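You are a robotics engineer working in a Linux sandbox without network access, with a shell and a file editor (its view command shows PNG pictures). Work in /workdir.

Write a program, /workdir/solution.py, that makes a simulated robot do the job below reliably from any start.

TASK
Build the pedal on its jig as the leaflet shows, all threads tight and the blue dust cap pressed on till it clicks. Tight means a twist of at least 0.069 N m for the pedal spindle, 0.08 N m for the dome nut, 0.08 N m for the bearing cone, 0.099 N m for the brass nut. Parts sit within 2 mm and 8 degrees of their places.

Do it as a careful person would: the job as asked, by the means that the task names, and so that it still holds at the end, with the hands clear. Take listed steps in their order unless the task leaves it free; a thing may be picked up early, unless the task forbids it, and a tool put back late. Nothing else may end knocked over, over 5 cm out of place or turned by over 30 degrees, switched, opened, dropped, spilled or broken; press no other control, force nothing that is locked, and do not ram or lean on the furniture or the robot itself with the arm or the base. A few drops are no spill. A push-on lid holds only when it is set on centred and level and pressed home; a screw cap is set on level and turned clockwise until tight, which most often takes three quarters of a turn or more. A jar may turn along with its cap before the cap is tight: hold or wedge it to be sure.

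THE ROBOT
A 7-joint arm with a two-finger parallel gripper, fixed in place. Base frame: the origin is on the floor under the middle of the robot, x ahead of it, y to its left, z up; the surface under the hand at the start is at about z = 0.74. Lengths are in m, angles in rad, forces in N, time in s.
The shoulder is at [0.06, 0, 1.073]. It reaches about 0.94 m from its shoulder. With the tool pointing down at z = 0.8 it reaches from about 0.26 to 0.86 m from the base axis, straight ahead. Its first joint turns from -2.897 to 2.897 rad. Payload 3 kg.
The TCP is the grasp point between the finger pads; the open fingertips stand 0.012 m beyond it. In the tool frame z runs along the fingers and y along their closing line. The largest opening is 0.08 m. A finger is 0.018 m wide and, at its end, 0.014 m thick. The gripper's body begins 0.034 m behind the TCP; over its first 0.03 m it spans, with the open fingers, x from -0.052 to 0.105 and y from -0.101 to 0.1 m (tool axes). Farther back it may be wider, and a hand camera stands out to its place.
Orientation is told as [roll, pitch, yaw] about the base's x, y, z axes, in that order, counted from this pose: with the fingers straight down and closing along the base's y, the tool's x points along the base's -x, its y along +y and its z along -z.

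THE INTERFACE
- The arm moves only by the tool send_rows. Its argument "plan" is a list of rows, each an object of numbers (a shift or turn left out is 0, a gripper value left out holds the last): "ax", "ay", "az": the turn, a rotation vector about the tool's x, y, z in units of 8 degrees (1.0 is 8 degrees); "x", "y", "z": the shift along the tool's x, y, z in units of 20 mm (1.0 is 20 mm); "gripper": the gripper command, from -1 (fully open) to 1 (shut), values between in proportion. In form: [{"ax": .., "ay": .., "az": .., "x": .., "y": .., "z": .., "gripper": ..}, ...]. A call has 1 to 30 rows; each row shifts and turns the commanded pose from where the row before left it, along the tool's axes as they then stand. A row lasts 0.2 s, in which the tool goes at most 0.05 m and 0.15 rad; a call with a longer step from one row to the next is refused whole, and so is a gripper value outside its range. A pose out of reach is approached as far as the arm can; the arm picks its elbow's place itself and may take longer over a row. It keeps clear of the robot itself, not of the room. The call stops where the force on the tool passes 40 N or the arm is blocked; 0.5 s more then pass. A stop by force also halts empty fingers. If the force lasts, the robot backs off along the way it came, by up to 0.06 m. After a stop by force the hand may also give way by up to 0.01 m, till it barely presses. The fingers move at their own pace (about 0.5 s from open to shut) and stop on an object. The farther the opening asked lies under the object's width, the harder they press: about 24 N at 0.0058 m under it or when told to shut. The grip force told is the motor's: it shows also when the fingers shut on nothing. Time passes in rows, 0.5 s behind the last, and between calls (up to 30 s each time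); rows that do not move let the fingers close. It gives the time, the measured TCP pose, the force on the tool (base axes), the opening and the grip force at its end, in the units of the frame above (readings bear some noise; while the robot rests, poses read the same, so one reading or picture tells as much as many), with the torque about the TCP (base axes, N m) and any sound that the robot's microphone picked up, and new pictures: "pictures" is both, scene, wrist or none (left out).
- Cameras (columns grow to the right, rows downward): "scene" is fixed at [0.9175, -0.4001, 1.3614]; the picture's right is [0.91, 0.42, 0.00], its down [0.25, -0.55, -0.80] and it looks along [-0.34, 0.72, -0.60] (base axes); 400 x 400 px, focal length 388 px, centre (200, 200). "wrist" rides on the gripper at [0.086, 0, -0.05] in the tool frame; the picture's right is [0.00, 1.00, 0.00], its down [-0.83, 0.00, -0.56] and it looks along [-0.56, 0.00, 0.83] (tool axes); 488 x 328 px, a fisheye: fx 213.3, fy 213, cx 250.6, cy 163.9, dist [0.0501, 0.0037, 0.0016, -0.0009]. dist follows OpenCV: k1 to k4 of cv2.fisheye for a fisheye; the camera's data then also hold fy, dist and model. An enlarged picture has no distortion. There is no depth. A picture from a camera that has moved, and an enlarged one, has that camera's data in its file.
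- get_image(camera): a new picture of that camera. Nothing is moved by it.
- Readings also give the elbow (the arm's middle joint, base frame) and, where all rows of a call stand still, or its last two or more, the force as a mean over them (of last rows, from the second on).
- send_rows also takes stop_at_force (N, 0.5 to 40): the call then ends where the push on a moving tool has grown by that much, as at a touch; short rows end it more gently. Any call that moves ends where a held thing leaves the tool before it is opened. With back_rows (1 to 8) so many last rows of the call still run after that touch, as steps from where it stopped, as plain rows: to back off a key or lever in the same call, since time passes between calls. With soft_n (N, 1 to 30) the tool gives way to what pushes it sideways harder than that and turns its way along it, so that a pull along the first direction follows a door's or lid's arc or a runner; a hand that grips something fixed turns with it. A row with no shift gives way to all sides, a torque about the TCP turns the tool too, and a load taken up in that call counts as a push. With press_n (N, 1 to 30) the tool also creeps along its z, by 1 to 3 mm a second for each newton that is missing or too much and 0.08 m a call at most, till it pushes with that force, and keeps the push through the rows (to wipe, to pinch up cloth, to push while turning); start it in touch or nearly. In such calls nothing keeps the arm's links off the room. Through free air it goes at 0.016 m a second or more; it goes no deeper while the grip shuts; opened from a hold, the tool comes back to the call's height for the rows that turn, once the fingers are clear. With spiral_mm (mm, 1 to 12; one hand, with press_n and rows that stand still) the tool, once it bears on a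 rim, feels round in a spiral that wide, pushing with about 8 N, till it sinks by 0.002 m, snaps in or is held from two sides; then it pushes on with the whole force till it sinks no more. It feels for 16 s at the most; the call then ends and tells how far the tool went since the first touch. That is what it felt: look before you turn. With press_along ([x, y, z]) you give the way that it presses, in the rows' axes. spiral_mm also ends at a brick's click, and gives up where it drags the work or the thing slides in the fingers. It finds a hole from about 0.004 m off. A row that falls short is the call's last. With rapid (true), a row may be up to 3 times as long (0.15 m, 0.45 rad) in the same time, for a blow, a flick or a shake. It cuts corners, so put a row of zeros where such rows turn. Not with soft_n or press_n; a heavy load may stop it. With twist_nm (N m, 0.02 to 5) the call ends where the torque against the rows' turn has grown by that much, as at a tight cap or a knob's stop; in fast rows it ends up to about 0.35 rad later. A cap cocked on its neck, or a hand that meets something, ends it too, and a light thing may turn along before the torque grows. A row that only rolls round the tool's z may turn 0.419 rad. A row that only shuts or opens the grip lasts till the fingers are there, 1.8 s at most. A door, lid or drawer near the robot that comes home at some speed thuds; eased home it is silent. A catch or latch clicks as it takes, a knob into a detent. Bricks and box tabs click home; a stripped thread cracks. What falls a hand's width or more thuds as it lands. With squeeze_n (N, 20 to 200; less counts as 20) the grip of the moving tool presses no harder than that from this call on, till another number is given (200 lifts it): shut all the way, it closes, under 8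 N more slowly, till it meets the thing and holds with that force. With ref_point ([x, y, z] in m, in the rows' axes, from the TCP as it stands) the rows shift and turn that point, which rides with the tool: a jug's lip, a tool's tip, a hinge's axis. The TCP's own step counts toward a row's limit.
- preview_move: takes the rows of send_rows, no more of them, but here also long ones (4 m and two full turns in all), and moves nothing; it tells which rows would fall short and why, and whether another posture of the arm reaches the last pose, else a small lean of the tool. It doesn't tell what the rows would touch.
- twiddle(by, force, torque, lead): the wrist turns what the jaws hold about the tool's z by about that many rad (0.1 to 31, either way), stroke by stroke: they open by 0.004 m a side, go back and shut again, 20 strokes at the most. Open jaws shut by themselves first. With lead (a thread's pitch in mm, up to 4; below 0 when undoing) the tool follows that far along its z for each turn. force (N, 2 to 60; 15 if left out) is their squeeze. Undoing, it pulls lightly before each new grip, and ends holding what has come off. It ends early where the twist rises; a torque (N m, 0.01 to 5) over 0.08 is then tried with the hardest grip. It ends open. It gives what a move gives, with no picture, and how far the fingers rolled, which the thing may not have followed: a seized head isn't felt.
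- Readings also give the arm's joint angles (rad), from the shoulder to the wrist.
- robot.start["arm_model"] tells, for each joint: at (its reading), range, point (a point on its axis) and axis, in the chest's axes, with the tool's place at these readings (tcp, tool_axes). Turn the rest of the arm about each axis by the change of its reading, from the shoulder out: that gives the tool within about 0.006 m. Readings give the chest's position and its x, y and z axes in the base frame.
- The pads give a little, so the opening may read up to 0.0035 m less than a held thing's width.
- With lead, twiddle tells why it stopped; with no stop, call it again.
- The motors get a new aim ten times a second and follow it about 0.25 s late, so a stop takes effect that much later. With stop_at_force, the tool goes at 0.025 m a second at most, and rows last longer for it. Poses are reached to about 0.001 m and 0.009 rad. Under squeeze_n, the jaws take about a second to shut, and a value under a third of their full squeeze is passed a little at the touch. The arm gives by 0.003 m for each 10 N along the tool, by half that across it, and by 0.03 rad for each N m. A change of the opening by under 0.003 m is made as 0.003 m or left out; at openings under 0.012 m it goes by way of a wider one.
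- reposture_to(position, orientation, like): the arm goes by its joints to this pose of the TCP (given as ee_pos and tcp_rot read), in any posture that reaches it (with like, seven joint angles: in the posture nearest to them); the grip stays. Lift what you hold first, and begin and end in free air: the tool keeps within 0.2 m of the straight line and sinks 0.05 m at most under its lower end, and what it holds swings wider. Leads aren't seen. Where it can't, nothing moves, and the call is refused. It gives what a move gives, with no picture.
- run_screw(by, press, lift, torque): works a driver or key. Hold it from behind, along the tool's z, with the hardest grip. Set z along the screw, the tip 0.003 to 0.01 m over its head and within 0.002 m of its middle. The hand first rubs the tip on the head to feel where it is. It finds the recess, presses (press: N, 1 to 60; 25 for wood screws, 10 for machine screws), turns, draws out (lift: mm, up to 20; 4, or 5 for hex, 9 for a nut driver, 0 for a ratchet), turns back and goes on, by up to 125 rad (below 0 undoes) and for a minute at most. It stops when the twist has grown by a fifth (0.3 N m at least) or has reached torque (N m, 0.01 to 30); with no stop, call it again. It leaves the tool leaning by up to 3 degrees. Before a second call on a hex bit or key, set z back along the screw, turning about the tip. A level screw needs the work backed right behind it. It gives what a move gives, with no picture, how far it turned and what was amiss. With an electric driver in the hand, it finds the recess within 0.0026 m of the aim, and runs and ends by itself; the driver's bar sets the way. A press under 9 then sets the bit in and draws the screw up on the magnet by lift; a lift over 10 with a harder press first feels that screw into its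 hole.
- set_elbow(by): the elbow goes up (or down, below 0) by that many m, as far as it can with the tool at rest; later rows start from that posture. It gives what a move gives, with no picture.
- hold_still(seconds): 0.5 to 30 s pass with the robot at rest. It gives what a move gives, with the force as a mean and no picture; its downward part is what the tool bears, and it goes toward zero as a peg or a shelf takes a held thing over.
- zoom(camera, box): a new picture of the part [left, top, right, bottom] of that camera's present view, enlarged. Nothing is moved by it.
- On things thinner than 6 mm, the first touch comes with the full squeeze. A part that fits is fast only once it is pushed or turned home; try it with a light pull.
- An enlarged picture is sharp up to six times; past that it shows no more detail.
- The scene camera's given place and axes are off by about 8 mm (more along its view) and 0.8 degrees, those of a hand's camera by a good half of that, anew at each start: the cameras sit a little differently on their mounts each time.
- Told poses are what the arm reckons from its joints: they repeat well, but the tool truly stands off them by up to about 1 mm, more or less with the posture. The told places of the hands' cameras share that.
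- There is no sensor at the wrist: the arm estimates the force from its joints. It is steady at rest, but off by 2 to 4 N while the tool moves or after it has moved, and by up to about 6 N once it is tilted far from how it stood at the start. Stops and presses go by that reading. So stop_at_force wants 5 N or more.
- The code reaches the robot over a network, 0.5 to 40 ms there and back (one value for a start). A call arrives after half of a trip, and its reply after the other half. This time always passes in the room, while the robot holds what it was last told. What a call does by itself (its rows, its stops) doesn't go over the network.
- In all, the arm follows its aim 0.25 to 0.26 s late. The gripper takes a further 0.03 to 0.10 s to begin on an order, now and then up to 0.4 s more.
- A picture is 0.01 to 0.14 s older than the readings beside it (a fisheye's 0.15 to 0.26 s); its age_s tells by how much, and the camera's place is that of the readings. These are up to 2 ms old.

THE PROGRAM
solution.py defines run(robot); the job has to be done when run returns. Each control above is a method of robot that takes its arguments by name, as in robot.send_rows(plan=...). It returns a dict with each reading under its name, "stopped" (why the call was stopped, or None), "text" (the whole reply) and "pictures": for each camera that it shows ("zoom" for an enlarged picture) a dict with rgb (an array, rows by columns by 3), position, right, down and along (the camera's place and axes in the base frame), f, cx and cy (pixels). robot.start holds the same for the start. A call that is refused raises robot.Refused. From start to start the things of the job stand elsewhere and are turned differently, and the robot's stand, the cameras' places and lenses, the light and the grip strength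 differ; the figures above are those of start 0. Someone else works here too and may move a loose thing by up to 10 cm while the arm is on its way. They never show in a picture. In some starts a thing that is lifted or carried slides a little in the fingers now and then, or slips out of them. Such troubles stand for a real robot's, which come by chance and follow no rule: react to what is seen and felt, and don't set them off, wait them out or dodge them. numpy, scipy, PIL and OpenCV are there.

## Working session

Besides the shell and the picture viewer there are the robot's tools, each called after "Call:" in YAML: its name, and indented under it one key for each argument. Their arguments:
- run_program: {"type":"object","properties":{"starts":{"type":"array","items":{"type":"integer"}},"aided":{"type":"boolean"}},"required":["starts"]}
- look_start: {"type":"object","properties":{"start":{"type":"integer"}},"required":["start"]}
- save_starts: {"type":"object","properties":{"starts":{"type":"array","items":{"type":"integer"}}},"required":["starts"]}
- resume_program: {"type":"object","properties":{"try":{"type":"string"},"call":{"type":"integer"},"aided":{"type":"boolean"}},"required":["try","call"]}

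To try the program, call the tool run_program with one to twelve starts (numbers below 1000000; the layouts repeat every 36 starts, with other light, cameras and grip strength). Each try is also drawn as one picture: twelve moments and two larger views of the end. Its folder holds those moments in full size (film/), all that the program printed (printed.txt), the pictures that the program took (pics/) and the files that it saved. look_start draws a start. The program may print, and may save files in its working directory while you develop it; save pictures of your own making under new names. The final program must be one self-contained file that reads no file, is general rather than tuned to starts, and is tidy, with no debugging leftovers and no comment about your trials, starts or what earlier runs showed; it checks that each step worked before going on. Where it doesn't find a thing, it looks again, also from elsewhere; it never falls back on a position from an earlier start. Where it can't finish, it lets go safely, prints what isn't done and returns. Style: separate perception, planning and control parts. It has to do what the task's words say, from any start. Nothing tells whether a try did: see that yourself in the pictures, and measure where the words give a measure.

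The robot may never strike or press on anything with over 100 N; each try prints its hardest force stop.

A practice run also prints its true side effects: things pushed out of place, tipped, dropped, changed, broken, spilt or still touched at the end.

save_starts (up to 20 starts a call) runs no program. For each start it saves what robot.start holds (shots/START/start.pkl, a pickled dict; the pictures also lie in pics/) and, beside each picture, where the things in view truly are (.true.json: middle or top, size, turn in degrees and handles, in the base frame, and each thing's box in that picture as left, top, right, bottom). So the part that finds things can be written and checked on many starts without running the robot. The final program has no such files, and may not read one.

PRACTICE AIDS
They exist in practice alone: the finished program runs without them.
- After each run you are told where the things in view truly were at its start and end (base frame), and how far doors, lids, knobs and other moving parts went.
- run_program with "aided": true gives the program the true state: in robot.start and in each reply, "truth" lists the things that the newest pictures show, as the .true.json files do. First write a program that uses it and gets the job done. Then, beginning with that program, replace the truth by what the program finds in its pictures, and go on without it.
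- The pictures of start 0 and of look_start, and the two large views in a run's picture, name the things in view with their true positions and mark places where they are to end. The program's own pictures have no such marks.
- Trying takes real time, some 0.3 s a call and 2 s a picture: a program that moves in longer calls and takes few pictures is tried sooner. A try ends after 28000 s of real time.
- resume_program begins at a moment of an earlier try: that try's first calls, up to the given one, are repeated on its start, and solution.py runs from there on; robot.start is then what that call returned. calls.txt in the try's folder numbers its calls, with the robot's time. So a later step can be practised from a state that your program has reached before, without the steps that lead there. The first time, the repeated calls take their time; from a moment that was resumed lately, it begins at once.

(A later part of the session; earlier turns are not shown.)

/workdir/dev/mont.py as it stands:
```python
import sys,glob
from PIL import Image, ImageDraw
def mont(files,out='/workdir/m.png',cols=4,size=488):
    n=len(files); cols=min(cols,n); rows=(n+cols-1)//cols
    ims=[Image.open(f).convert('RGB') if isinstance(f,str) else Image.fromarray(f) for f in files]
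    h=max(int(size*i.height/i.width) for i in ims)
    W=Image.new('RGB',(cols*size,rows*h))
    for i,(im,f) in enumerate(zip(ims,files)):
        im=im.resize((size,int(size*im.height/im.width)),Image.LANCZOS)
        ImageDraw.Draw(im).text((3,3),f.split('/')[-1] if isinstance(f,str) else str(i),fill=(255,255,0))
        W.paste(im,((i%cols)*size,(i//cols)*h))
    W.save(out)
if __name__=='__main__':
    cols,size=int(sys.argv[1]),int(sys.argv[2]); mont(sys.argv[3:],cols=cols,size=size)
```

Call:
run_program:
  starts: [17]

```text
start 17: the program ran to its end; ended at 62 s after 121 calls; force stops 0; side effects: none; picture: runs/005_start17/film.png
truly, at the start (base frame, m): red seal ring middle [0.272, 0.425, 0.766], turned -49.0 degrees; ball cage middle [0.312, 0.38, 0.764], turned -49.0 degrees; ball cage middle [0.352, 0.335, 0.764], turned -49.0 degrees; rod plate middle [0.535, 0.25, 0.783], turned 57.0 degrees; pedal barrel middle [0.471, 0.467, 0.785], turned -49.0 degrees; rubber block middle [0.468, 0.342, 0.775], turned -144.0 degrees; amber reflector middle [0.67, 0.257, 0.779], turned -45.0 degrees; rubber block middle [0.622, 0.046, 0.775], turned -105.0 degrees; amber reflector middle [0.711, 0.216, 0.779], turned -45.0 degrees; cup plate middle [0.351, 0.415, 0.767], turned -49.0 degrees; cone washer middle [0.668, 0.173, 0.763], turned -45.0 degrees; pedal spindle middle [0.414, 0.53, 0.816], turned -49.0 degrees; dome nut middle [0.817, 0.24, 0.756], turned -150.0 degrees; dome nut middle [0.689, 0.337, 0.746], turned -163.0 degrees; bearing cone middle [0.627, 0.214, 0.766], turned -45.0 degrees; brass nut middle [0.709, 0.132, 0.763], turned -45.0 degrees
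truly, at the end (base frame, m): red seal ring middle [0.272, 0.425, 0.766], turned -49.0 degrees; ball cage middle [0.352, 0.335, 0.764], turned -49.0 degrees; rod plate middle [0.535, 0.25, 0.783], turned 57.0 degrees; pedal barrel middle [0.471, 0.467, 0.785], turned -49.0 degrees; rubber block middle [0.468, 0.342, 0.775], turned -144.0 degrees; amber reflector middle [0.67, 0.257, 0.779], turned -45.0 degrees; rubber block middle [0.622, 0.046, 0.775], turned -105.0 degrees; amber reflector middle [0.711, 0.216, 0.779], turned -45.0 degrees; cup plate middle [0.351, 0.415, 0.767], turned -49.0 degrees; cone washer middle [0.668, 0.173, 0.763], turned -45.0 degrees; pedal spindle middle [0.414, 0.53, 0.816], turned -49.0 degrees; dome nut middle [0.817, 0.24, 0.756], turned -150.0 degrees; dome nut middle [0.689, 0.337, 0.746], turned -163.0 degrees; bearing cone middle [0.627, 0.214, 0.766], turned -45.0 degrees; brass nut middle [0.709, 0.132, 0.763], turned -45.0 degrees; blue dust cap middle [0.659, 0.378, 0.754], turned -74.0 degrees
```

```bash
cd /workdir; python3 - <<'E'
import pickle,sys
sys.path.insert(0,'dev')
from mont import mont
L=pickle.load(open('runs/005_start17/log.pkl','rb'))
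f=[l for l in L if l[0][0]=='finger']; print([l[0] for l in f])
j=[l for l in L if l[0][0]=='jig']
mont([l[1]['rgb'] for l in f]+[l[1]['rgb'] for l in j[:3]],cols=3,size=488)
ims=[]
for n,k in (('pedal spindle',1),('rod plate',1),('rod plate',2),('rubber block',1),('rubber block',5),('cup plate',2),('ball cage',2),('red seal ring',2),('bearing cone',2),('brass nut',2),('cone washer',2),('amber reflector',3)):
    q=[l for l in L if l[0][0]==n]; ims.append(q[min(k,len(q)-1)][1]['rgb'])
mont(ims,out='m2.png',cols=4,size=488)
E
```

```text
[('finger', 0.0801, -1), ('finger', 0.0801, 1), ('finger', 0.05, -1), ('finger', 0.05, 1), ('finger', 0.0201, 0), ('finger', 0.0, 0)]
```

View /workdir/m.png

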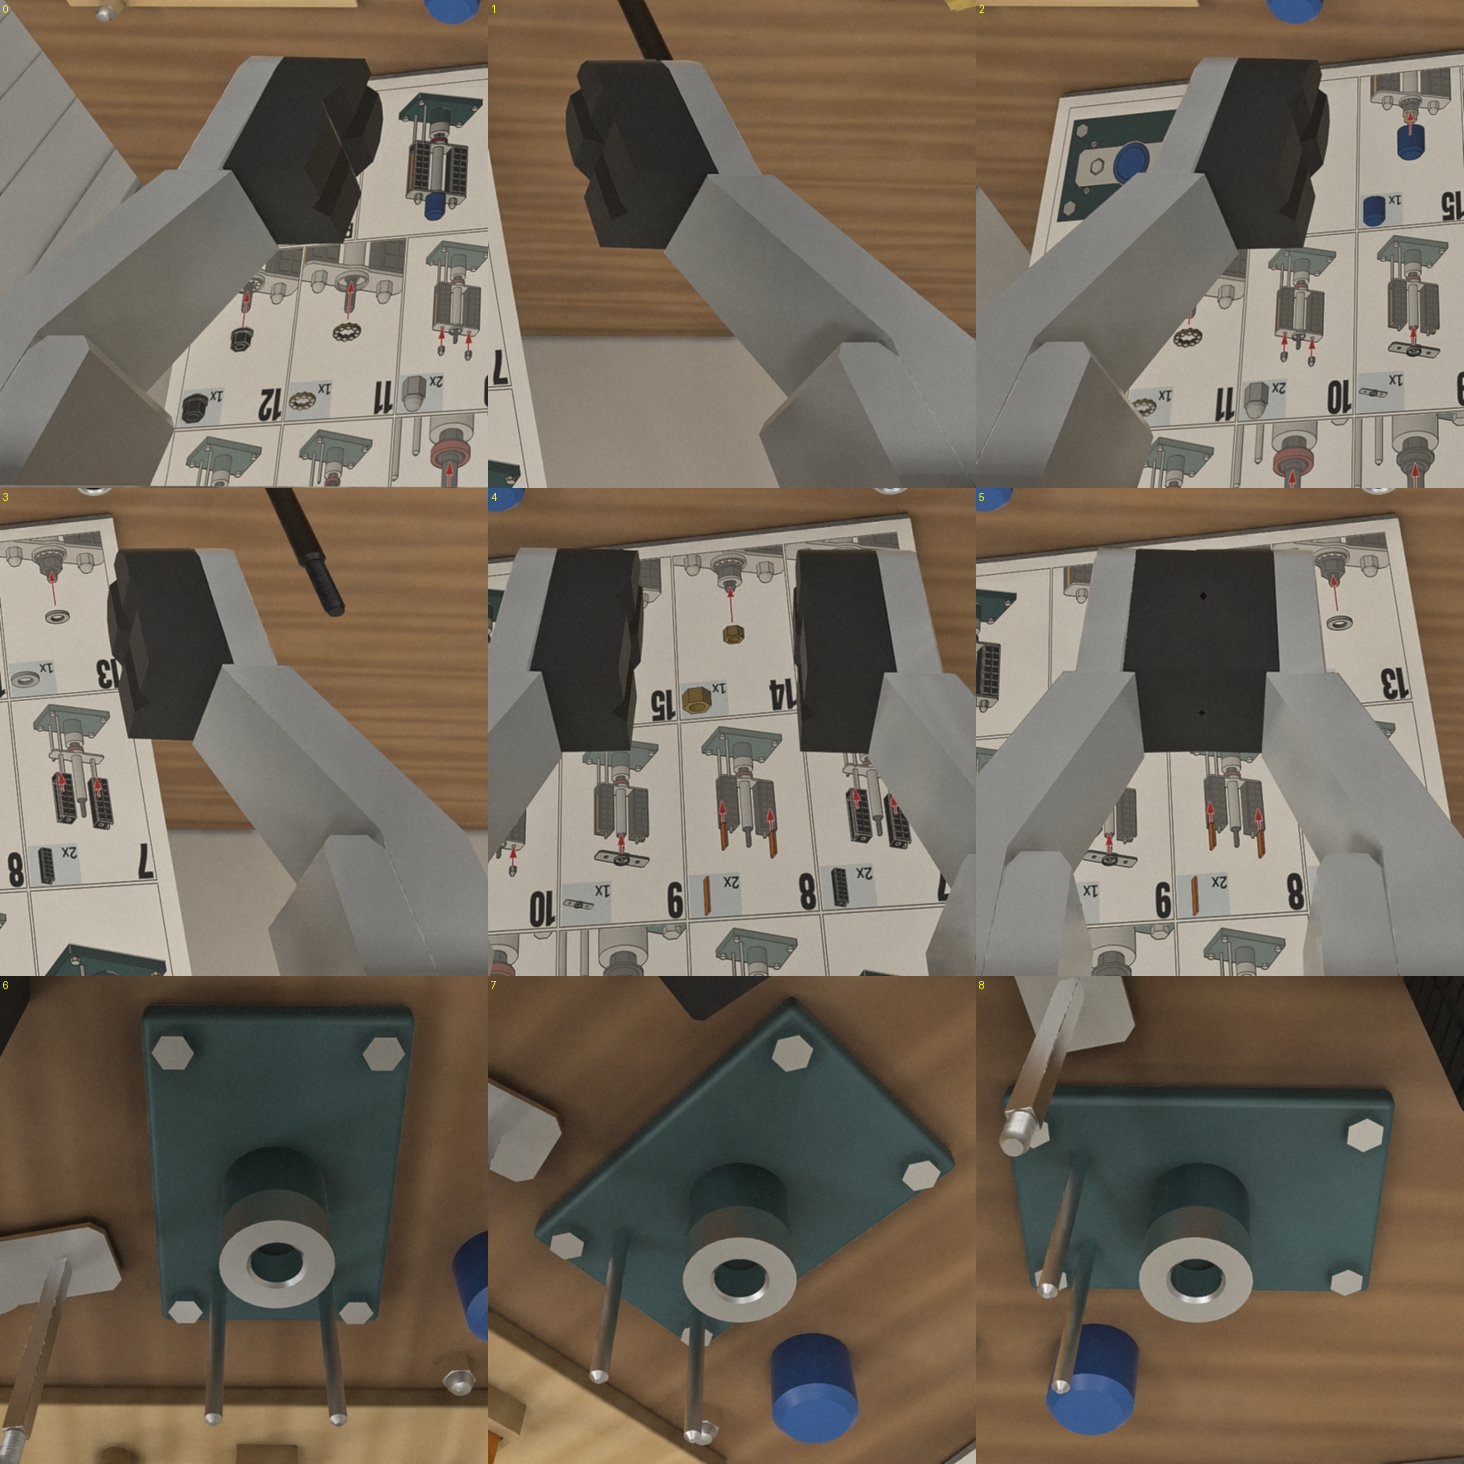

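View /workdir/m2.png

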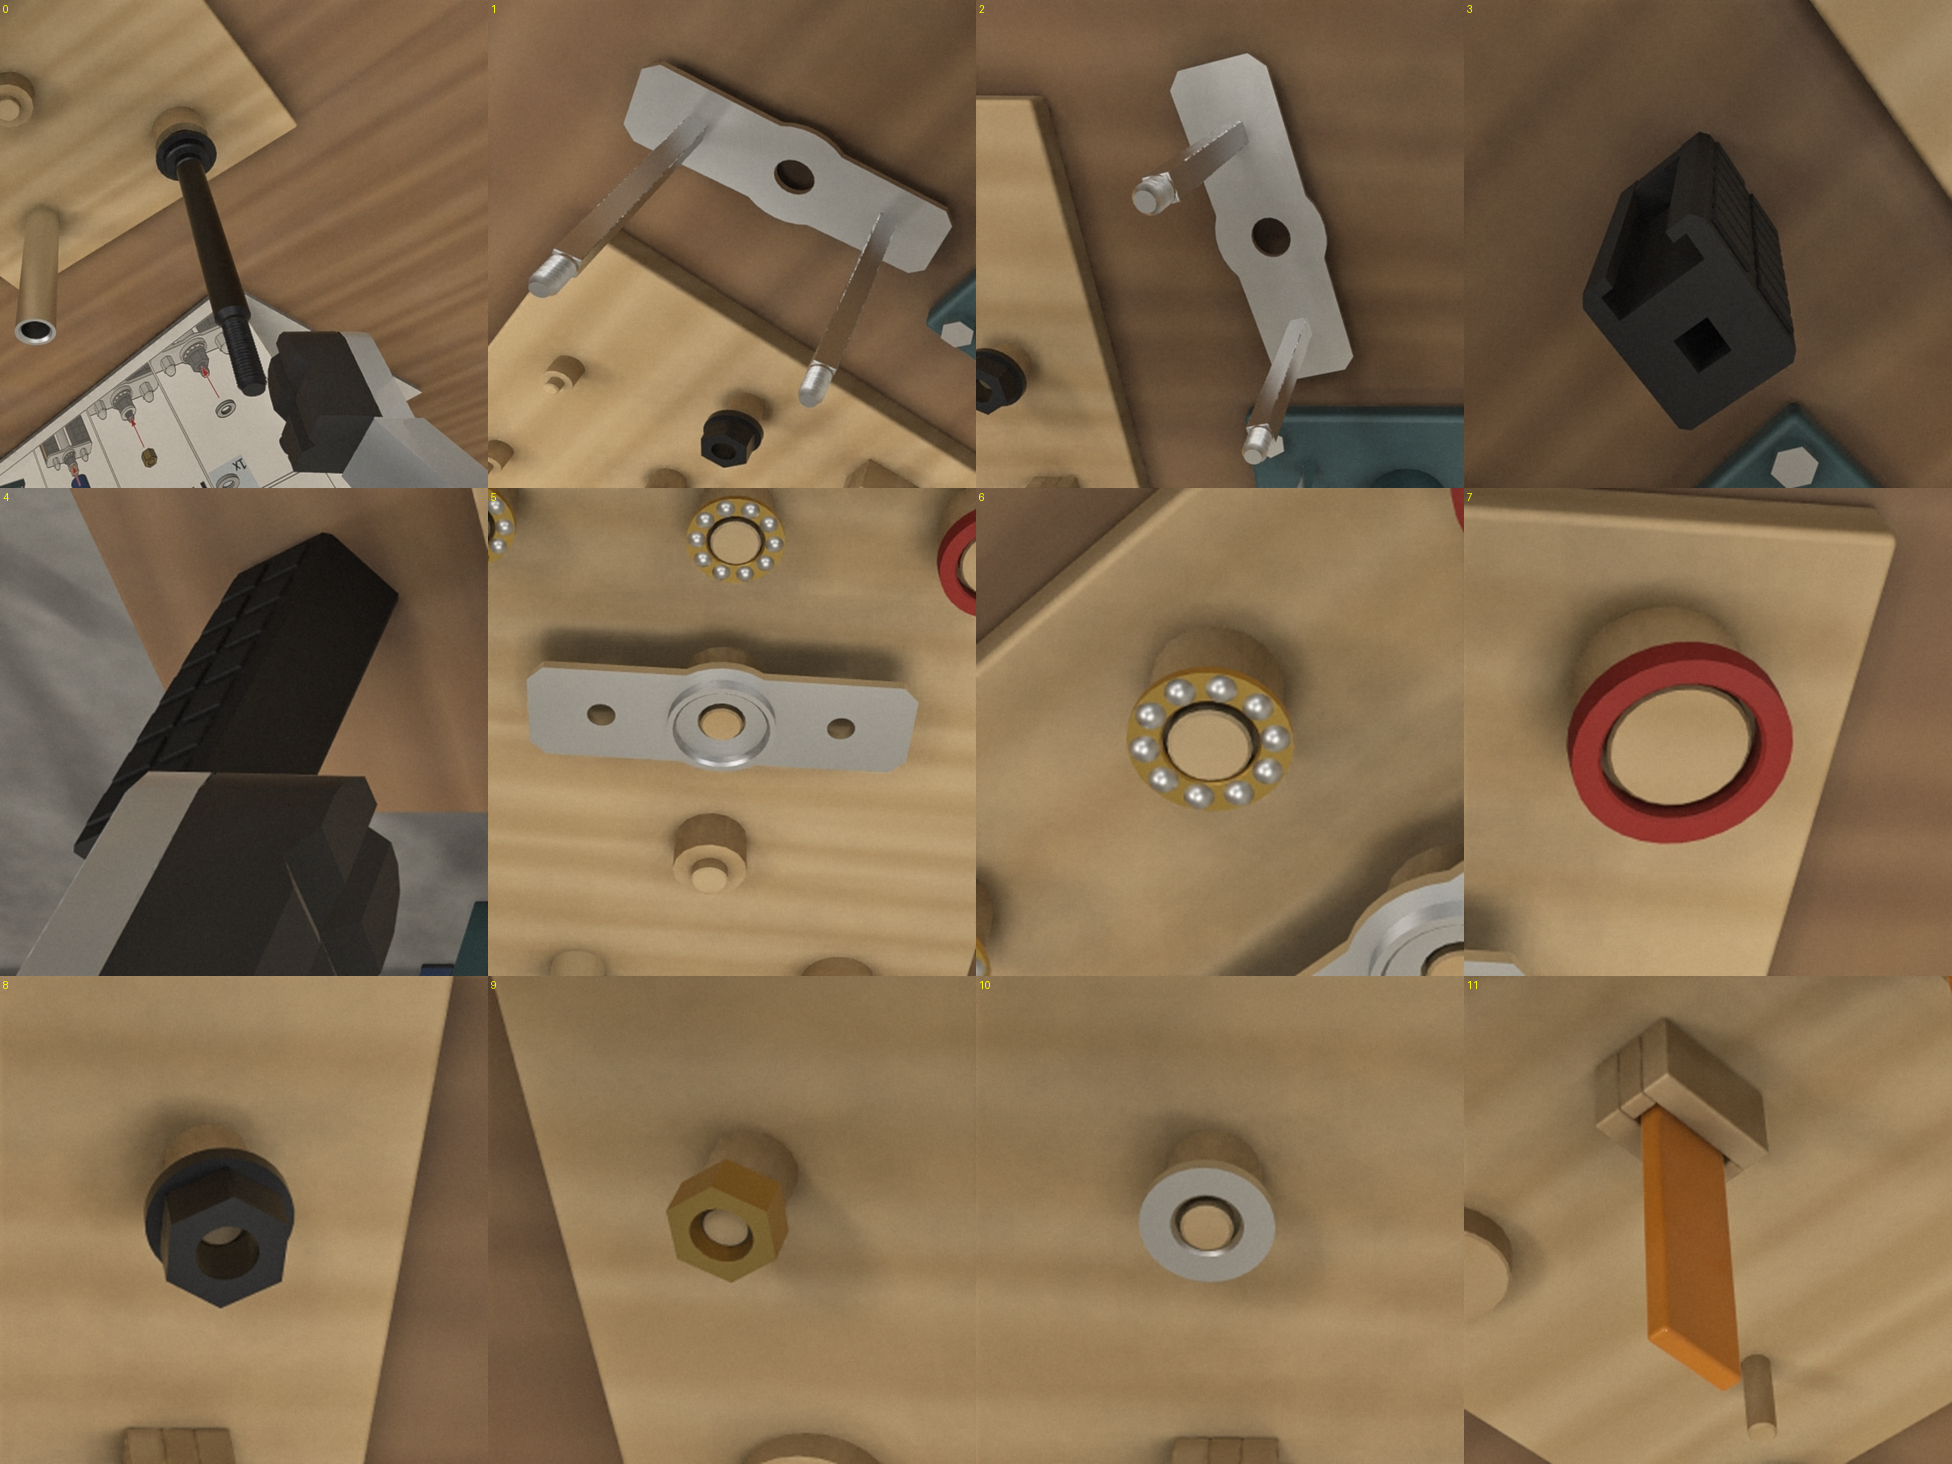

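```bash
cd /workdir; python3 - <<'E'
import pickle,sys,numpy as np
from scipy.spatial.transform import Rotation as Rot
np.set_printoptions(precision=2,suppress=True,linewidth=200)
L=pickle.load(open('runs/005_start17/log.pkl','rb'))
ref=None
for l in L[:40]:
    p=l[1]; Rc=np.array([p['right'],p['down'],p['along']]).T
    cp=l[3].T@(p['position']-l[2]); cR=l[3].T@Rc
    if ref is None: ref=cR
    print(l[0][0],cp*1e3,Rot.from_matrix(cR@ref.T).as_rotvec()*1e3, p['position']*1e3,p['f'],p['cx'],p['cy'])
import glob
for i in range(0,20,2):
    d=pickle.load(open(f'shots/{i}/start.pkl','rb')); p=d['pictures']['wrist']
    R=Rot.from_euler('xyz',d['tcp_rot']).as_matrix()@np.diag([-1,1,-1]); Rc=np.array([p['right'],p['down'],p['along']]).T
    print(i,R.T@(p['position']-d['ee_pos'])*1e3,Rot.from_matrix(R.T@Rc@ref.T).as_rotvec()*1e3,p['f'],p['fy'],p['cx'],p['cy'],p['dist']*100,p['rgb'].shape)
E
```

```text
finger [ 87.71   0.81 -50.82] [ 0. -0.  0.] [ 338.   238.7 1051.3] 728.2 677.6 -181.5
finger [ 87.71   0.81 -50.82] [ 0. -0.  0.] [ 338.   238.7 1051.3] 731.9 -178.2 -183.0
finger [ 87.71   0.81 -50.82] [0.   0.   0.04] [ 338.   238.7 1051.3] 742.1 549.0 -185.6
finger [ 87.71   0.81 -50.82] [0.   0.   0.04] [ 338.   238.7 1051.3] 744.0 -47.9 -186.0
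finger [ 87.71   0.81 -50.82] [-0.03  0.03 -0.02] [ 338.   238.7 1051.3] 790.0 251.9 -199.3
finger [ 87.71   0.81 -50.82] [-0.03  0.03 -0.02] [ 338.   238.7 1051.3] 790.0 251.9 -199.3
fish [ 87.5    0.56 -50.74] [-0.13  1.19  0.9 ] [222.6 506.4 963.2] 213.3 250.6 163.9
red seal ring [ 87.43   0.49 -50.74] [-0.02  1.21  0.74] [222.6 506.3 963.2] 1707.8 426.4 535.5
ball cage [ 87.43   0.49 -50.74] [0.   1.19 0.64] [222.6 506.3 963.2] 1820.5 434.9 148.8
ball cage [ 87.43   0.49 -50.74] [-0.02  1.19  0.47] [222.6 506.3 963.2] 1820.5 436.9 -160.6
cup plate [ 87.43   0.34 -50.74] [-0.04  1.23  0.3 ] [222.5 506.2 963.2] 1006.6 129.0 170.4
fish [ 87.3    0.51 -50.87] [-1.3   1.62  0.2 ] [179.6 398.6 964.9] 213.3 250.6 163.9
red seal ring [ 87.3    0.61 -50.87] [-1.31  1.55  0.41] [179.6 398.7 964.9] 1721.6 48.9 536.9
ball cage [ 87.3    0.61 -50.87] [-1.27  1.55  0.54] [179.6 398.7 964.9] 1820.5 407.9 272.4
ball cage [ 87.3    0.61 -50.87] [-1.19  1.55  0.78] [179.6 398.7 964.9] 1820.5 711.1 31.5
cup plate [ 87.3    0.71 -50.97] [-1.12  1.55  1.07] [179.6 398.8 965. ] 1052.4 184.1 114.5
fish [ 87.51   0.75 -50.76] [-1.34 -0.59  0.63] [225.  293.7 965.5] 213.3 250.6 163.9
red seal ring [ 87.51   0.75 -50.76] [-1.33 -0.59  1.34] [225.  293.7 965.5] 1820.5 -215.1 295.7
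ball cage [ 87.51   0.75 -50.76] [-1.31 -0.59  1.54] [225.  293.7 965.5] 1820.5 256.8 329.5
ball cage [ 87.51   0.75 -50.76] [-1.22 -0.59  1.92] [225.  293.7 965.5] 1820.5 734.9 359.1
cup plate [ 87.58   0.82 -50.76] [-1.2  -0.59  2.09] [224.9 293.7 965.5] 1058.9 265.0 97.4
fish [ 87.4    0.58 -50.7 ] [-0.55 -1.    1.59] [329.8 248.9 964.8] 213.3 250.6 163.9
red seal ring [ 87.3    0.68 -50.7 ] [-0.42 -1.06  2.08] [329.7 249.  964.8] 1820.5 -167.3 6.1
ball cage [ 87.3    0.68 -50.8 ] [-0.34 -1.1   2.32] [329.7 249.  964.9] 1820.5 103.1 279.6
ball cage [ 87.3    0.78 -50.8 ] [-0.22 -1.14  2.68] [329.6 249.  964.9] 1697.7 424.4 582.7
cup plate [ 87.2    0.78 -50.8 ] [-0.21 -1.14  2.85] [329.6 249.1 964.9] 1037.1 333.1 131.2
fish [ 87.61   0.83 -50.8 ] [ 0.22 -1.64  1.86] [436.6 294.  964.6] 213.3 250.6 163.9
red seal ring [ 87.61   0.83 -50.8 ] [ 0.23 -1.59  1.98] [436.6 294.  964.6] 1820.5 88.1 -156.4
ball cage [ 87.61   0.83 -50.8 ] [ 0.32 -1.59  2.32] [436.6 294.  964.6] 1820.5 43.4 169.1
ball cage [ 87.54   0.9  -50.8 ] [ 0.37 -1.52  2.7 ] [436.5 294.  964.6] 1707.8 -5.0 566.7
cup plate [ 87.61   0.97 -50.8 ] [ 0.43 -1.52  2.81] [436.5 293.9 964.6] 989.2 353.8 201.8
fish [ 87.43   0.79 -50.84] [-0.42 -0.32  0.24] [323.6 586.6 964.1] 213.3 250.6 163.9
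pedal barrel [ 87.36   0.86 -50.74] [-0.12 -0.41  0.45] [323.7 586.6 964. ] 1386.7 128.4 -61.9
pedal spindle [ 87.36   0.86 -50.64] [ 0.03 -0.41  0.43] [323.7 586.6 963.9] 511.1 160.0 238.3
fish [ 87.6    0.32 -50.9 ] [-1.22  0.18  1.26] [279.9 479.2 964.7] 213.3 250.6 163.9
pedal barrel [ 87.5    0.32 -50.9 ] [-1.31  0.07  0.85] [280.  479.2 964.7] 1389.0 323.1 -76.2
pedal spindle [ 87.5    0.21 -50.8 ] [-1.46 -0.07 -0.06] [280.  479.1 964.6] 550.6 75.2 148.5
fish [ 87.21   0.57 -50.93] [-0.51  0.24  0.87] [323.9 373.2 965.4] 213.3 250.6 163.9
pedal barrel [ 87.21   0.57 -50.93] [-0.49  0.24  1.07] [323.9 373.2 965.4] 1336.9 463.0 15.1
pedal spindle [ 87.14   0.64 -50.93] [-0.48  0.21  1.42] [323.9 373.3 965.4] 611.2 87.5 40.6
0 [ 87.7   0.7 -50.7] [ 0.69 -0.79  2.07] 213.3 213.0 250.6 163.9 [ 5.01  0.37  0.16 -0.09] (328, 488, 3)
2 [ 87.5   0.8 -51. ] [ 2.52 -0.12  1.42] 213.3 213.0 250.6 163.9 [ 5.01  0.37  0.16 -0.09] (328, 488, 3)
4 [ 87.5   0.7 -51. ] [0.59 1.07 0.02] 213.3 213.0 250.6 163.9 [ 5.01  0.37  0.16 -0.09] (328, 488, 3)
6 [ 87.7   0.6 -51. ] [ 0.33 -1.59  2.15] 213.3 213.0 250.6 163.9 [ 5.01  0.37  0.16 -0.09] (328, 488, 3)
8 [ 87.7   0.5 -50.9] [-0.79  0.3   0.09] 213.3 213.0 250.6 163.9 [ 5.01  0.37  0.16 -0.09] (328, 488, 3)
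10 [ 87.6   0.6 -50.9] [ 0.02 -0.79  1.38] 213.3 213.0 250.6 163.9 [ 5.01  0.37  0.16 -0.09] (328, 488, 3)
12 [ 87.4   0.5 -50.9] [0.4  0.8  1.38] 213.3 213.0 250.6 163.9 [ 5.01  0.37  0.16 -0.09] (328, 488, 3)
14 [ 87.55   0.56 -50.96] [-0.88 -0.45  0.38] 213.3 213.0 250.6 163.9 [ 5.01  0.37  0.16 -0.09] (328, 488, 3)
16 [ 87.3   0.7 -51. ] [ 1.17 -0.7   1.93] 213.3 213.0 250.6 163.9 [ 5.01  0.37  0.16 -0.09] (328, 488, 3)
18 [ 87.3    0.57 -50.9 ] [ 1.27 -0.42  1.78] 213.3 213.0 250.6 163.9 [ 5.01  0.37  0.16 -0.09] (328, 488, 3)
```

```bash
mkdir -p /workdir/src; cd /workdir; cat > src/00_geometry.py <<'E'
"""Builds the block pedal on its jig.

The file has four parts: models (shapes of the parts, the fixtures and the hand), perception
(model-based vision with the wrist camera), planning (kinematics, clearance, grasps) and
control (motions and the steps of the leaflet).
"""
import itertools
import math

import cv2
import numpy as np
from scipy import ndimage
from scipy.spatial.transform import Rotation

MM = 0.001
DEG = math.pi / 180
X, Y, Z = np.eye(3)


def unit(v):
    v = np.asarray(v, float)
    return v / np.maximum(np.linalg.norm(v, axis=-1, keepdims=True), 1e-12)


def wrap(angle, period=2 * math.pi):
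    return (angle + period / 2) % period - period / 2


def rot(vector):
    """Rotation matrix of a rotation vector."""
    return cv2.Rodrigues(np.asarray(vector, float))[0]


def rotvec(matrix):
    return Rotation.from_matrix(matrix).as_rotvec()


def turn_onto(a, b):
    """The shortest rotation that takes direction a to direction b."""
    a, b = unit(a), unit(b)
    axis = np.cross(a, b)
    if np.linalg.norm(axis) < 1e-9:
        axis = np.cross(a, X if abs(a[0]) < 0.9 else Y)
    return rot(unit(axis) * math.atan2(np.linalg.norm(np.cross(a, b)), a @ b))


def heading(v):
    return math.atan2(v[1], v[0])


def along(angle):
    return np.array([math.cos(angle), math.sin(angle), 0.0])


class Pose:
    """A rigid transform; `a @ b` chains two and `a(points)` maps points."""

    def __init__(self, p=(0, 0, 0), R=None):
        self.p = np.array(p, float)
        self.R = np.eye(3) if R is None else np.array(R, float)

    def __matmul__(self, other):
        return Pose(self.R @ other.p + self.p, self.R @ other.R)

    def __call__(self, points):
        return np.asarray(points) @ self.R.T + self.p

    def inv(self):
        return Pose(-self.R.T @ self.p, self.R.T)

    def shifted(self, by):
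        return Pose(self.p + by, self.R)

    def turned(self, vector, about=None):
        """Turned by a rotation vector (outer axes) about a point, by default its origin."""
        about = self.p if about is None else about
        R = rot(vector)
        return Pose(about + R @ (self.p - about), R @ self.R)

    def toward(self, other, share):
        return Pose(self.p + share * (other.p - self.p), self.R @ rot(share * rotvec(self.R.T @ other.R)))

    def gap(self, other):
        """Distance and angle to another pose."""
        return np.linalg.norm(self.p - other.p), np.linalg.norm(rotvec(self.R.T @ other.R))

    @property
    def yaw(self):
        return heading(self.R[:, 0])

    @property
    def tilt(self):
        return math.acos(np.clip(self.R[2, 2], -1, 1))


def upright(p, yaw=0.0):
    return Pose(p, rot(yaw * Z))


E
cat > src/10_shape.py <<'E'
# ----------------------------------------------------------------------------------------------
# Models
# ----------------------------------------------------------------------------------------------

class Shape:
    """A solid made of convex pieces, with the edges that a camera can see on it.

    It is built in millimetres and kept in metres.
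    """

    SIDES = 12

    def __init__(self, spacing=1.5):
        self.spacing = spacing
        self.pieces = []    # corner points and bounding planes of each convex piece
        self.edges = []     # point and tangent of each sample on a sharp edge
        self.limbs = []     # centre, radius, slope of each sample on a round surface's outline

    def _count(self, length):
        return max(1, int(length / self.spacing + 0.63))

    def line(self, a, b):
        a, b = np.array(a, float), np.array(b, float)
        n = self._count(np.linalg.norm(b - a))
        self.edges += [(*(a + (b - a) * (i + 0.5) / n), *unit(b - a)) for i in range(n)]
        return self

    def outline(self, polygon, z):
        for a, b in zip(polygon, [*polygon[1:], polygon[0]]):
            self.line((*a, z), (*b, z))
        return self

    def circle(self, r, z, at=(0, 0), span=(0, 360)):
        n = max(8, self._count(r * (span[1] - span[0]) * DEG))
        for t in (span[0] + (span[1] - span[0]) * (np.arange(n) + 0.5) / n) * DEG:
            c, s = math.cos(t), math.sin(t)
            self.edges.append((at[0] + r * c, at[1] + r * s, z, -s, c, 0))
        return self

    def solid(self, lower, z0, upper, z1):
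        """A convex piece between two anticlockwise polygons."""
        a = np.array([(*q, z0) for q in lower], float)
        b = np.array([(*q, z1) for q in upper], float)
        normals = unit(np.cross(np.roll(a, -1, 0) - a + np.roll(b, -1, 0) - b, b - a))
        planes = [(*n, n @ q) for n, q in zip(normals, a)] + [(0, 0, -1, -z0), (0, 0, 1, z1)]
        self.pieces.append((np.vstack([a, b]), np.array(planes)))
        return self

    def prism(self, polygon, z0, z1, lower=True, upper=True, sides=True):
        self.solid(polygon, z0, polygon, z1)
        for wanted, z in ((lower, z0), (upper, z1)):
            if wanted:
                self.outline(polygon, z)
        if sides:
            for q in polygon:
                self.line((*q, z0), (*q, z1))
        return self

    def lathe(self, profile, at=(0, 0), rims=None):
        """A round solid from (radius, height) pairs; `rims` lists those that show as edges."""
        for (r0, z0), (r1, z1) in zip(profile, profile[1:]):
            if z1 > z0:
                self.solid(ngon(self.SIDES, r0, at), z0, ngon(self.SIDES, r1, at), z1)
                n = self._count(z1 - z0)
                self.limbs += [(*at, z0 + t * (z1 - z0), r0 + t * (r1 - r0), (r1 - r0) / (z1 - z0))
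                               for t in (np.arange(n) + 0.5) / n]
        for i in range(len(profile)) if rims is None else rims:
            self.circle(*profile[i], at)
        return self

    def done(self):
        self.edges = np.array(self.edges, float).reshape(-1, 6) * [MM, MM, MM, 1, 1, 1]
        self.limbs = np.array(self.limbs, float).reshape(-1, 5) * [MM, MM, MM, MM, 1]
        self.corners = [corners * MM for corners, _ in self.pieces]
        most = max(len(planes) for _, planes in self.pieces)
        self.planes = np.array([np.resize(planes, (most, 4)) for _, planes in self.pieces]) * [1, 1, 1, MM]
        self.hull = np.vstack(self.corners)
        self.centre = (self.hull.min(0) + self.hull.max(0)) / 2
        self.radius = np.linalg.norm(self.hull - self.centre, axis=1).max()
        return self

    def contour(self, eye):
        """Points and tangents of all edges and outlines, for an eye in the shape's frame."""
        points, tangents = [self.edges[:, :3]], [self.edges[:, 3:]]
        centre, r, slope = self.limbs[:, :3], self.limbs[:, 3], self.limbs[:, 4]
        to_eye = eye - centre
        cosine = (r + slope * to_eye[:, 2]) / np.maximum(np.hypot(to_eye[:, 0], to_eye[:, 1]), 1e-9)
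        ok = np.abs(cosine) < 0.97
        for side in (1, -1):
            t = np.arctan2(to_eye[ok, 1], to_eye[ok, 0]) + side * np.arccos(cosine[ok])
            out = np.stack([np.cos(t), np.sin(t), 0 * t], 1)
            points.append(centre[ok] + r[ok, None] * out)
            tangents.append(unit(slope[ok, None] * out + Z))
        return np.vstack(points), np.vstack(tangents)

    def hides(self, points, eye, grow=-0.06 * MM):
        """Which of the points (shape's frame) the solid hides from the eye."""
        normals, offsets = self.planes[..., :3].reshape(-1, 3), self.planes[..., 3].ravel() + grow
        start = (points @ normals.T - offsets).reshape(len(points), *self.planes.shape[:2])
        end = (normals @ eye - offsets).reshape(self.planes.shape[:2])
        with np.errstate(divide='ignore', invalid='ignore'):
            t = start / (start - end)
        enters = np.where(start > 0, np.where(end > 0, np.inf, t), 0).max(2)
        leaves = np.where((start <= 0) & (end > 0), t, 1).min(2)
        return (enters < leaves).any(1)

    def distance(self, points):
        """A lower bound of each point's distance to the solid; below 0 inside it."""
        heights = points @ self.planes[..., :3].reshape(-1, 3).T - self.planes[..., 3].ravel()
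        return heights.reshape(len(points), *self.planes.shape[:2]).max(2).min(1)


def ngon(n, r, at=(0, 0), start=0.0):
    angles = start * DEG + 2 * math.pi * np.arange(n) / n
    return [(at[0] + r * math.cos(t), at[1] + r * math.sin(t)) for t in angles]


def hexagon(flats, at=(0, 0), start=30.0):
    return ngon(6, flats / math.sqrt(3), at, start)


def rect(x0, x1, y0, y1, cut=0.0):
    if not cut:
        return [(x0, y0), (x1, y0), (x1, y1), (x0, y1)]
    return [(x0, y0 + cut), (x0 + cut, y0), (x1 - cut, y0), (x1, y0 + cut),
            (x1, y1 - cut), (x1 - cut, y1), (x0 + cut, y1), (x0, y1 - cut)]


def box(w, d, at=(0, 0), cut=0.0):
    return rect(at[0] - w / 2, at[0] + w / 2, at[1] - d / 2, at[1] + d / 2, cut)


E
cat > dev/lib.py <<'E'
import glob as _g, sys as _s, pickle, json, time
_s.path.insert(0,'/workdir/dev')
for _f in sorted(_g.glob('/workdir/src/*.py')):
    exec(compile(open(_f).read(),_f,'exec'),globals())
np.set_printoptions(precision=2,suppress=True,linewidth=200)
from mont import mont
def overlay(view,bodies,col=(0,255,0),scale=1,rgb=None):
    im=(view.rgb if rgb is None else rgb).copy()
    if scale!=1: im=cv2.resize(im,None,fx=scale,fy=scale,interpolation=cv2.INTER_CUBIC)
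    for sh,pose in bodies:
        P,T=visible_contour(view,sh,pose)
        uv=view.project(pose(P))*scale
        for u,v in uv: cv2.circle(im,(int(round((u-.5)*16)),int(round((v-.5)*16))),10,col,-1,cv2.LINE_AA,4)
    return im
def show(ims,cols=4,size=488,out='/workdir/m.png'): mont(ims,out=out,cols=cols,size=size)
E
cat > src/30_view.py <<'E'
# ----------------------------------------------------------------------------------------------
# Perception
# ----------------------------------------------------------------------------------------------

class View:
    """A picture with its camera. Pixel (0, 0) is the top left corner of the first pixel."""

    def __init__(self, picture, correction=None, hand=()):
        self.rgb = np.ascontiguousarray(picture['rgb'])
        self.size = np.array(self.rgb.shape[1::-1])
        axes = np.array([picture['right'], picture['down'], picture['along']], float).T
        self.told = Pose(picture['position'], Rotation.from_matrix(axes).as_matrix())
        self.pose = self.told if correction is None else self.told @ correction
        self.f = np.array([picture['f'], picture.get('fy', picture['f'])], float)
        self.c = np.array([picture['cx'], picture['cy']], float)
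        self.dist = np.array(picture['dist'], float) if picture.get('model') == 'fisheye' else None
        self.hand = hand    # the hand's shapes and their poses in the camera's frame
        self._tone = None

    def _bent(self, angle):
        return angle * (1 + sum(k * angle ** (2 * i + 2) for i, k in enumerate(self.dist)))

    def project(self, points, pose=None):
        pose = pose or self.pose
        q = (points - pose.p) @ pose.R
        if self.dist is None:
            return q[..., :2] / np.maximum(q[..., 2:], 1e-4) * self.f + self.c
        r = np.maximum(np.linalg.norm(q[..., :2], axis=-1, keepdims=True), 1e-9)
        return q[..., :2] / r * self._bent(np.arctan2(r, q[..., 2:])) * self.f + self.c

    def rays(self, pixels):
        q = (np.asarray(pixels, float) - self.c) / self.f
        r = np.maximum(np.linalg.norm(q, axis=-1, keepdims=True), 1e-9)
        angles = np.linspace(0, 1.5, 300)
        angle = np.arctan(r) if self.dist is None else np.interp(r, self._bent(angles), angles)
        return np.concatenate([q / r * np.sin(angle), np.cos(angle)], -1) @ self.pose.R.T

    def on_level(self, pixels, z):
        rays = self.rays(pixels)
        return self.pose.p + rays * (z - self.pose.p[2]) / np.minimum(rays[..., 2:], -1e-3)

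    def inside(self, pixels, margin=2):
        return ((pixels > margin) & (pixels < self.size - margin)).all(-1)

    def scale(self, point):
        """Pixels per metre at a point."""
        return self.f[0] / np.linalg.norm(point - self.pose.p)

    @property
    def tone(self):
        """Brightness and two colour differences on a logarithmic scale."""
        if self._tone is None:
            log = np.log(cv2.GaussianBlur(self.rgb.astype(np.float32), (0, 0), 0.7) + 14)
            r, g, b = log[..., 0], log[..., 1], log[..., 2]
            self._tone = np.dstack([(r + g + b) / 3, r - b, 1.2 * (g - (r + b) / 2)])
        return self._tone

    def hidden(self, points, others=()):
        """Which of the points the hand or the other (shape, pose) pairs hide."""
        hidden = np.zeros(len(points), bool)
        for shape, pose in [(s, self.pose @ p) for s, p in self.hand] + list(others):
            back = pose.inv()
            local, eye = back(points), back(self.pose.p)
            rays = unit(local - eye)
            to_centre = shape.centre - eye
            near = ~hidden & (to_centre @ to_centre - (rays @ to_centre) ** 2 < (shape.radius + MM) ** 2)
            if near.any():
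                hidden[near] = shape.hides(local[near], eye, getattr(shape, 'halo', -0.06 * MM))
        return hidden


def sample(image, pixels):
    pixels = (pixels - 0.5).astype(np.float32)
    return cv2.remap(image, pixels[..., 0], pixels[..., 1], cv2.INTER_LINEAR, borderMode=cv2.BORDER_REPLICATE)


def visible_contour(view, shape, pose, others=(), most=500):
    """Points and tangents (shape's frame) of the shape's edges that show in the view."""
    eye = pose.inv()(view.pose.p)
    points, tangents = shape.contour(eye)
    keep = np.flatnonzero(view.inside(view.project(pose(points))))
    keep = keep[::1 + len(keep) // (2 * most)]
    keep = keep[~shape.hides(points[keep], eye)]
    keep = keep[~view.hidden(pose(points[keep]), others)]
    return points[keep], tangents[keep]


def image_normals(view, points, tangents):
    pixels = view.project(points)
    run = unit(view.project(points + 1e-4 * tangents) - pixels)
    return pixels, np.stack([-run[:, 1], run[:, 0]], 1)


def find_edges(view, pixels, normals, reach):
    """Offset along each normal to the best edge within `reach` pixels, and that edge's strength."""
    step = max(0.5, reach / 14)
    offsets = np.arange(-round(reach / step) - 3, round(reach / step) + 4) * step
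    lines = pixels[:, None] + offsets[None, :, None] * normals[:, None]
    run = np.stack([normals[:, 1], -normals[:, 0]], 1)[:, None]
    profile = sum(sample(view.tone, lines + k * run) for k in (-1.5, 0, 1.5)) / 3
    k = 2 if step < 0.8 else 1
    slope = np.linalg.norm(profile[:, 2 * k:] - profile[:, :-2 * k], axis=2)
    offsets = offsets[k:-k]
    mid, left, right = slope[:, 1:-1], slope[:, :-2], slope[:, 2:]
    merit = (mid >= left) * (mid > right) * np.sqrt(mid) * np.exp(-0.7 * (offsets[1:-1] / reach) ** 2)
    best = (np.arange(len(pixels)), merit.argmax(1))
    curve = np.minimum(left[best] - 2 * mid[best] + right[best], -1e-6)
    fine = np.clip(0.5 * (left[best] - right[best]) / curve, -0.5, 0.5)
    return offsets[1:-1][best[1]] + fine * step, mid[best] * (merit[best] > 0)


def edge_weight(strength):
    return np.clip((strength - 0.025) / 0.1, 0, 1)


E
cat > dev/dimfit.py <<'E'
from lib import *
def loadlog(path):
    return pickle.load(open(path,'rb'))
def gfit(items,par,free,reaches=(4,2.5,1.5,1,.6,.4,.3,.3),prior=None,verbose=True):
    """items: list of (view, build(par)->(shape,pose), camfn(par,view)->Pose). par: dict in mm/deg."""
    par=dict(par); p0=dict(par)
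    for reach in reaches:
        meas=[]
        cache={}
        def B(b,p,c):
            if b not in c: c[b]=b(p)
            return c[b]
        for view,build,cam in items:
            view.pose=cam(par,view); sh,pose=B(build,par,cache)
            eye=pose.inv()(view.pose.p); P,T=sh.contour(eye)
            ok=view.inside(view.project(pose(P)))&~sh.hides(P,eye)&~view.hidden(pose(P))
            idx=np.flatnonzero(ok)
            if len(idx)==0: meas.append(None); continue
            uv,n=image_normals(view,pose(P[idx]),T[idx]@pose.R.T); sc=view.scale(pose(sh.centre))*MM
            off,st=find_edges(view,uv,n,max(1.5,reach*sc))
            meas.append((idx,uv+off[:,None]*n,n,edge_weight(st),sc,len(P),eye))
        def res(p):
            c={};out=[]
            for (view,build,cam),m in zip(items,meas):
                if m is None: continue
                sh,pose=B(build,p,c); P,T=sh.contour(m[6])
                if len(P)!=m[5]: return None
                out.append(((view.project(pose(P[m[0]]),cam(p,view))-m[1])*m[2]).sum(1)/m[4])
            return np.concatenate(out)
        r=res(par); w0=np.concatenate([m[3] for m in meas if m is not None]); J=[]
        for k in free:
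            for e in (0.01,-0.01):
                q=dict(par); q[k]+=e; r2=res(q)
                if r2 is not None: break
            J.append((r2-r)/e)
        J=np.array(J).T; d=np.zeros(len(free))
        lam=np.array([(reach*0.5/(prior or {}).get(k,5.))**2*10 for k in free]); cur=np.array([par[k]-p0[k] for k in free])
        for it in range(8):
            e=r+J@d; w=w0/(1+(e/(reach*0.35))**2)**2
            H=J.T@(J*w[:,None])+np.diag(lam); d=-np.linalg.solve(H,J.T@(w*r)+lam*cur)
        for k,x in zip(free,d): par[k]+=x
    for view,build,cam in items: view.pose=cam(par,view)
    e=r+J@d; rms=np.sqrt((w*e*e).sum()/w.sum()); sd=np.sqrt(np.diag(np.linalg.inv(H)))*rms
    if verbose: print('rms %.3f inl %.2f |'%(rms,(w0*(abs(e)<0.2)).sum()/len(e)),' '.join('%s=%.2f(%.2f)'%(k,par[k],s) for k,s in zip(free,sd)))
    return par
def camfn(p,view):
    return view.told@Pose(np.array([p['cx'],p['cy'],p['cz']])*MM,rot(np.array([p['rx'],p['ry'],p['rz']])*DEG))
CAM0=dict(cx=0,cy=0,cz=0,rx=0,ry=0,rz=0)
def tri(obs):
    A=np.zeros((3,3));b=np.zeros(3)
    for v,uv in obs:
        d=v.rays(uv); M=np.eye(3)-np.outer(d,d); A+=M; b+=M@v.pose.p
    return np.linalg.solve(A,b)
E
python3 - <<'E'
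import sys; sys.path.insert(0,'/workdir/dev')
from dimfit import *
L=loadlog('runs/005_start17/log.pkl')
V=[View(l[1]) for l in L if l[0][0]=='jig']
for name,o in dict(boss=[(277,287),(252,303),(220,303)],b1=[(172,77),(304,77),(389,159)],b2=[(383,78),(433,199),(370,305)],b3=[(185,336),(79,270),(55,158)],p1=[(214,442),(111,399),(71,313)],p2=[(338,442),(205,458),(85,409)],c1=[(145,35),(304,25),(416,118)]).items():
    print(name,tri(list(zip(V,o)))*1e3)
E
```

```text
boss [576.83 347.76 784.24]
b1 [521.77 362.19 753.62]
b2 [563.25 402.77 752.6 ]
b3 [590.17 293.12 754.01]
p1 [589.7  309.87 807.96]
p2 [614.16 334.26 807.91]
c1 [510.31 362.41 744.12]
```

```bash
cd /workdir; cat > dev/fit1.py <<'E'
from dimfit import *
L=loadlog('/workdir/runs/005_start17/log.pkl')
V=[View(l[1]) for l in L if l[0][0]=='jig']
def jig(p):
    s=Shape()
    s.solid(box(p['L'],p['W']),0,box(p['L'],p['W']),p['H'])
    s.lathe([(p['rb'],p['H']),(p['rb'],p['hs']),(p['rb'],p['hb'])],rims=(1,2)).circle(p['rh'],p['hb']).circle(p['rh2'],p['hb']-p['ch'])
    for sx in (1,-1):
        for sy in (1,-1):
            s.prism(hexagon(p['af'],(sx*p['bx'],sy*p['by']),p['ha']),p['H'],p['bh'],lower=False,sides=False)
    for sy in (1,-1): s.lathe([(p['pr'],p['H']),(p['pr'],p['ph'])],(p['px'],sy*p['py']),rims=(1,))
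    return s.done(),upright(np.array([p['x'],p['y'],p['z']])*MM,p['a']*DEG)
p=dict(CAM0,x=576.8,y=347.8,z=740,a=-45.3,L=112,W=74,H=10,rb=16,hs=32,hb=44,rh=8,rh2=7,ch=1,af=10,bx=48.5,by=29,ha=0,bh=13.5,pr=2.5,ph=66,px=35.5,py=17.3)
it=[(v,jig,camfn) for v in V]
p=gfit(it,p,'x y z a cx cy cz rx ry rz'.split(),reaches=(5,4,3,2,1.5))
p=gfit(it,p,'x y z a cx cy cz rx ry rz rb hs rh af bx by ha bh pr ph px py'.split(),reaches=(2,1.5,1,.6,.4,.3,.3))
show([overlay(v,[jig(p)]) for v in V],3,600)
pickle.dump(p,open('/workdir/dev/p_jig.pkl','wb'))
E
python3 dev/fit1.py
```

```text
rms 0.266 inl 0.35 | x=576.51(0.02) y=349.67(0.04) z=741.53(0.40) a=-44.58(0.19) cx=0.31(0.49) cy=-1.89(0.27) cz=1.53(0.33) rx=-0.47(0.05) ry=0.35(0.11) rz=-0.63(0.16)
rms 0.061 inl 0.44 | x=576.36(0.03) y=349.60(0.04) z=739.75(0.51) a=-45.03(0.20) cx=0.80(0.51) cy=-0.67(0.34) cz=2.26(0.57) rx=0.09(0.02) ry=0.22(0.11) rz=-0.41(0.16) rb=15.88(0.05) hs=30.03(0.05) rh=7.12(0.03) af=10.11(0.03) bx=48.35(0.14) by=28.67(0.08) ha=-0.45(0.28) bh=12.66(0.09) pr=2.43(0.01) ph=67.03(0.07) px=35.96(0.10) py=17.07(0.05)
```

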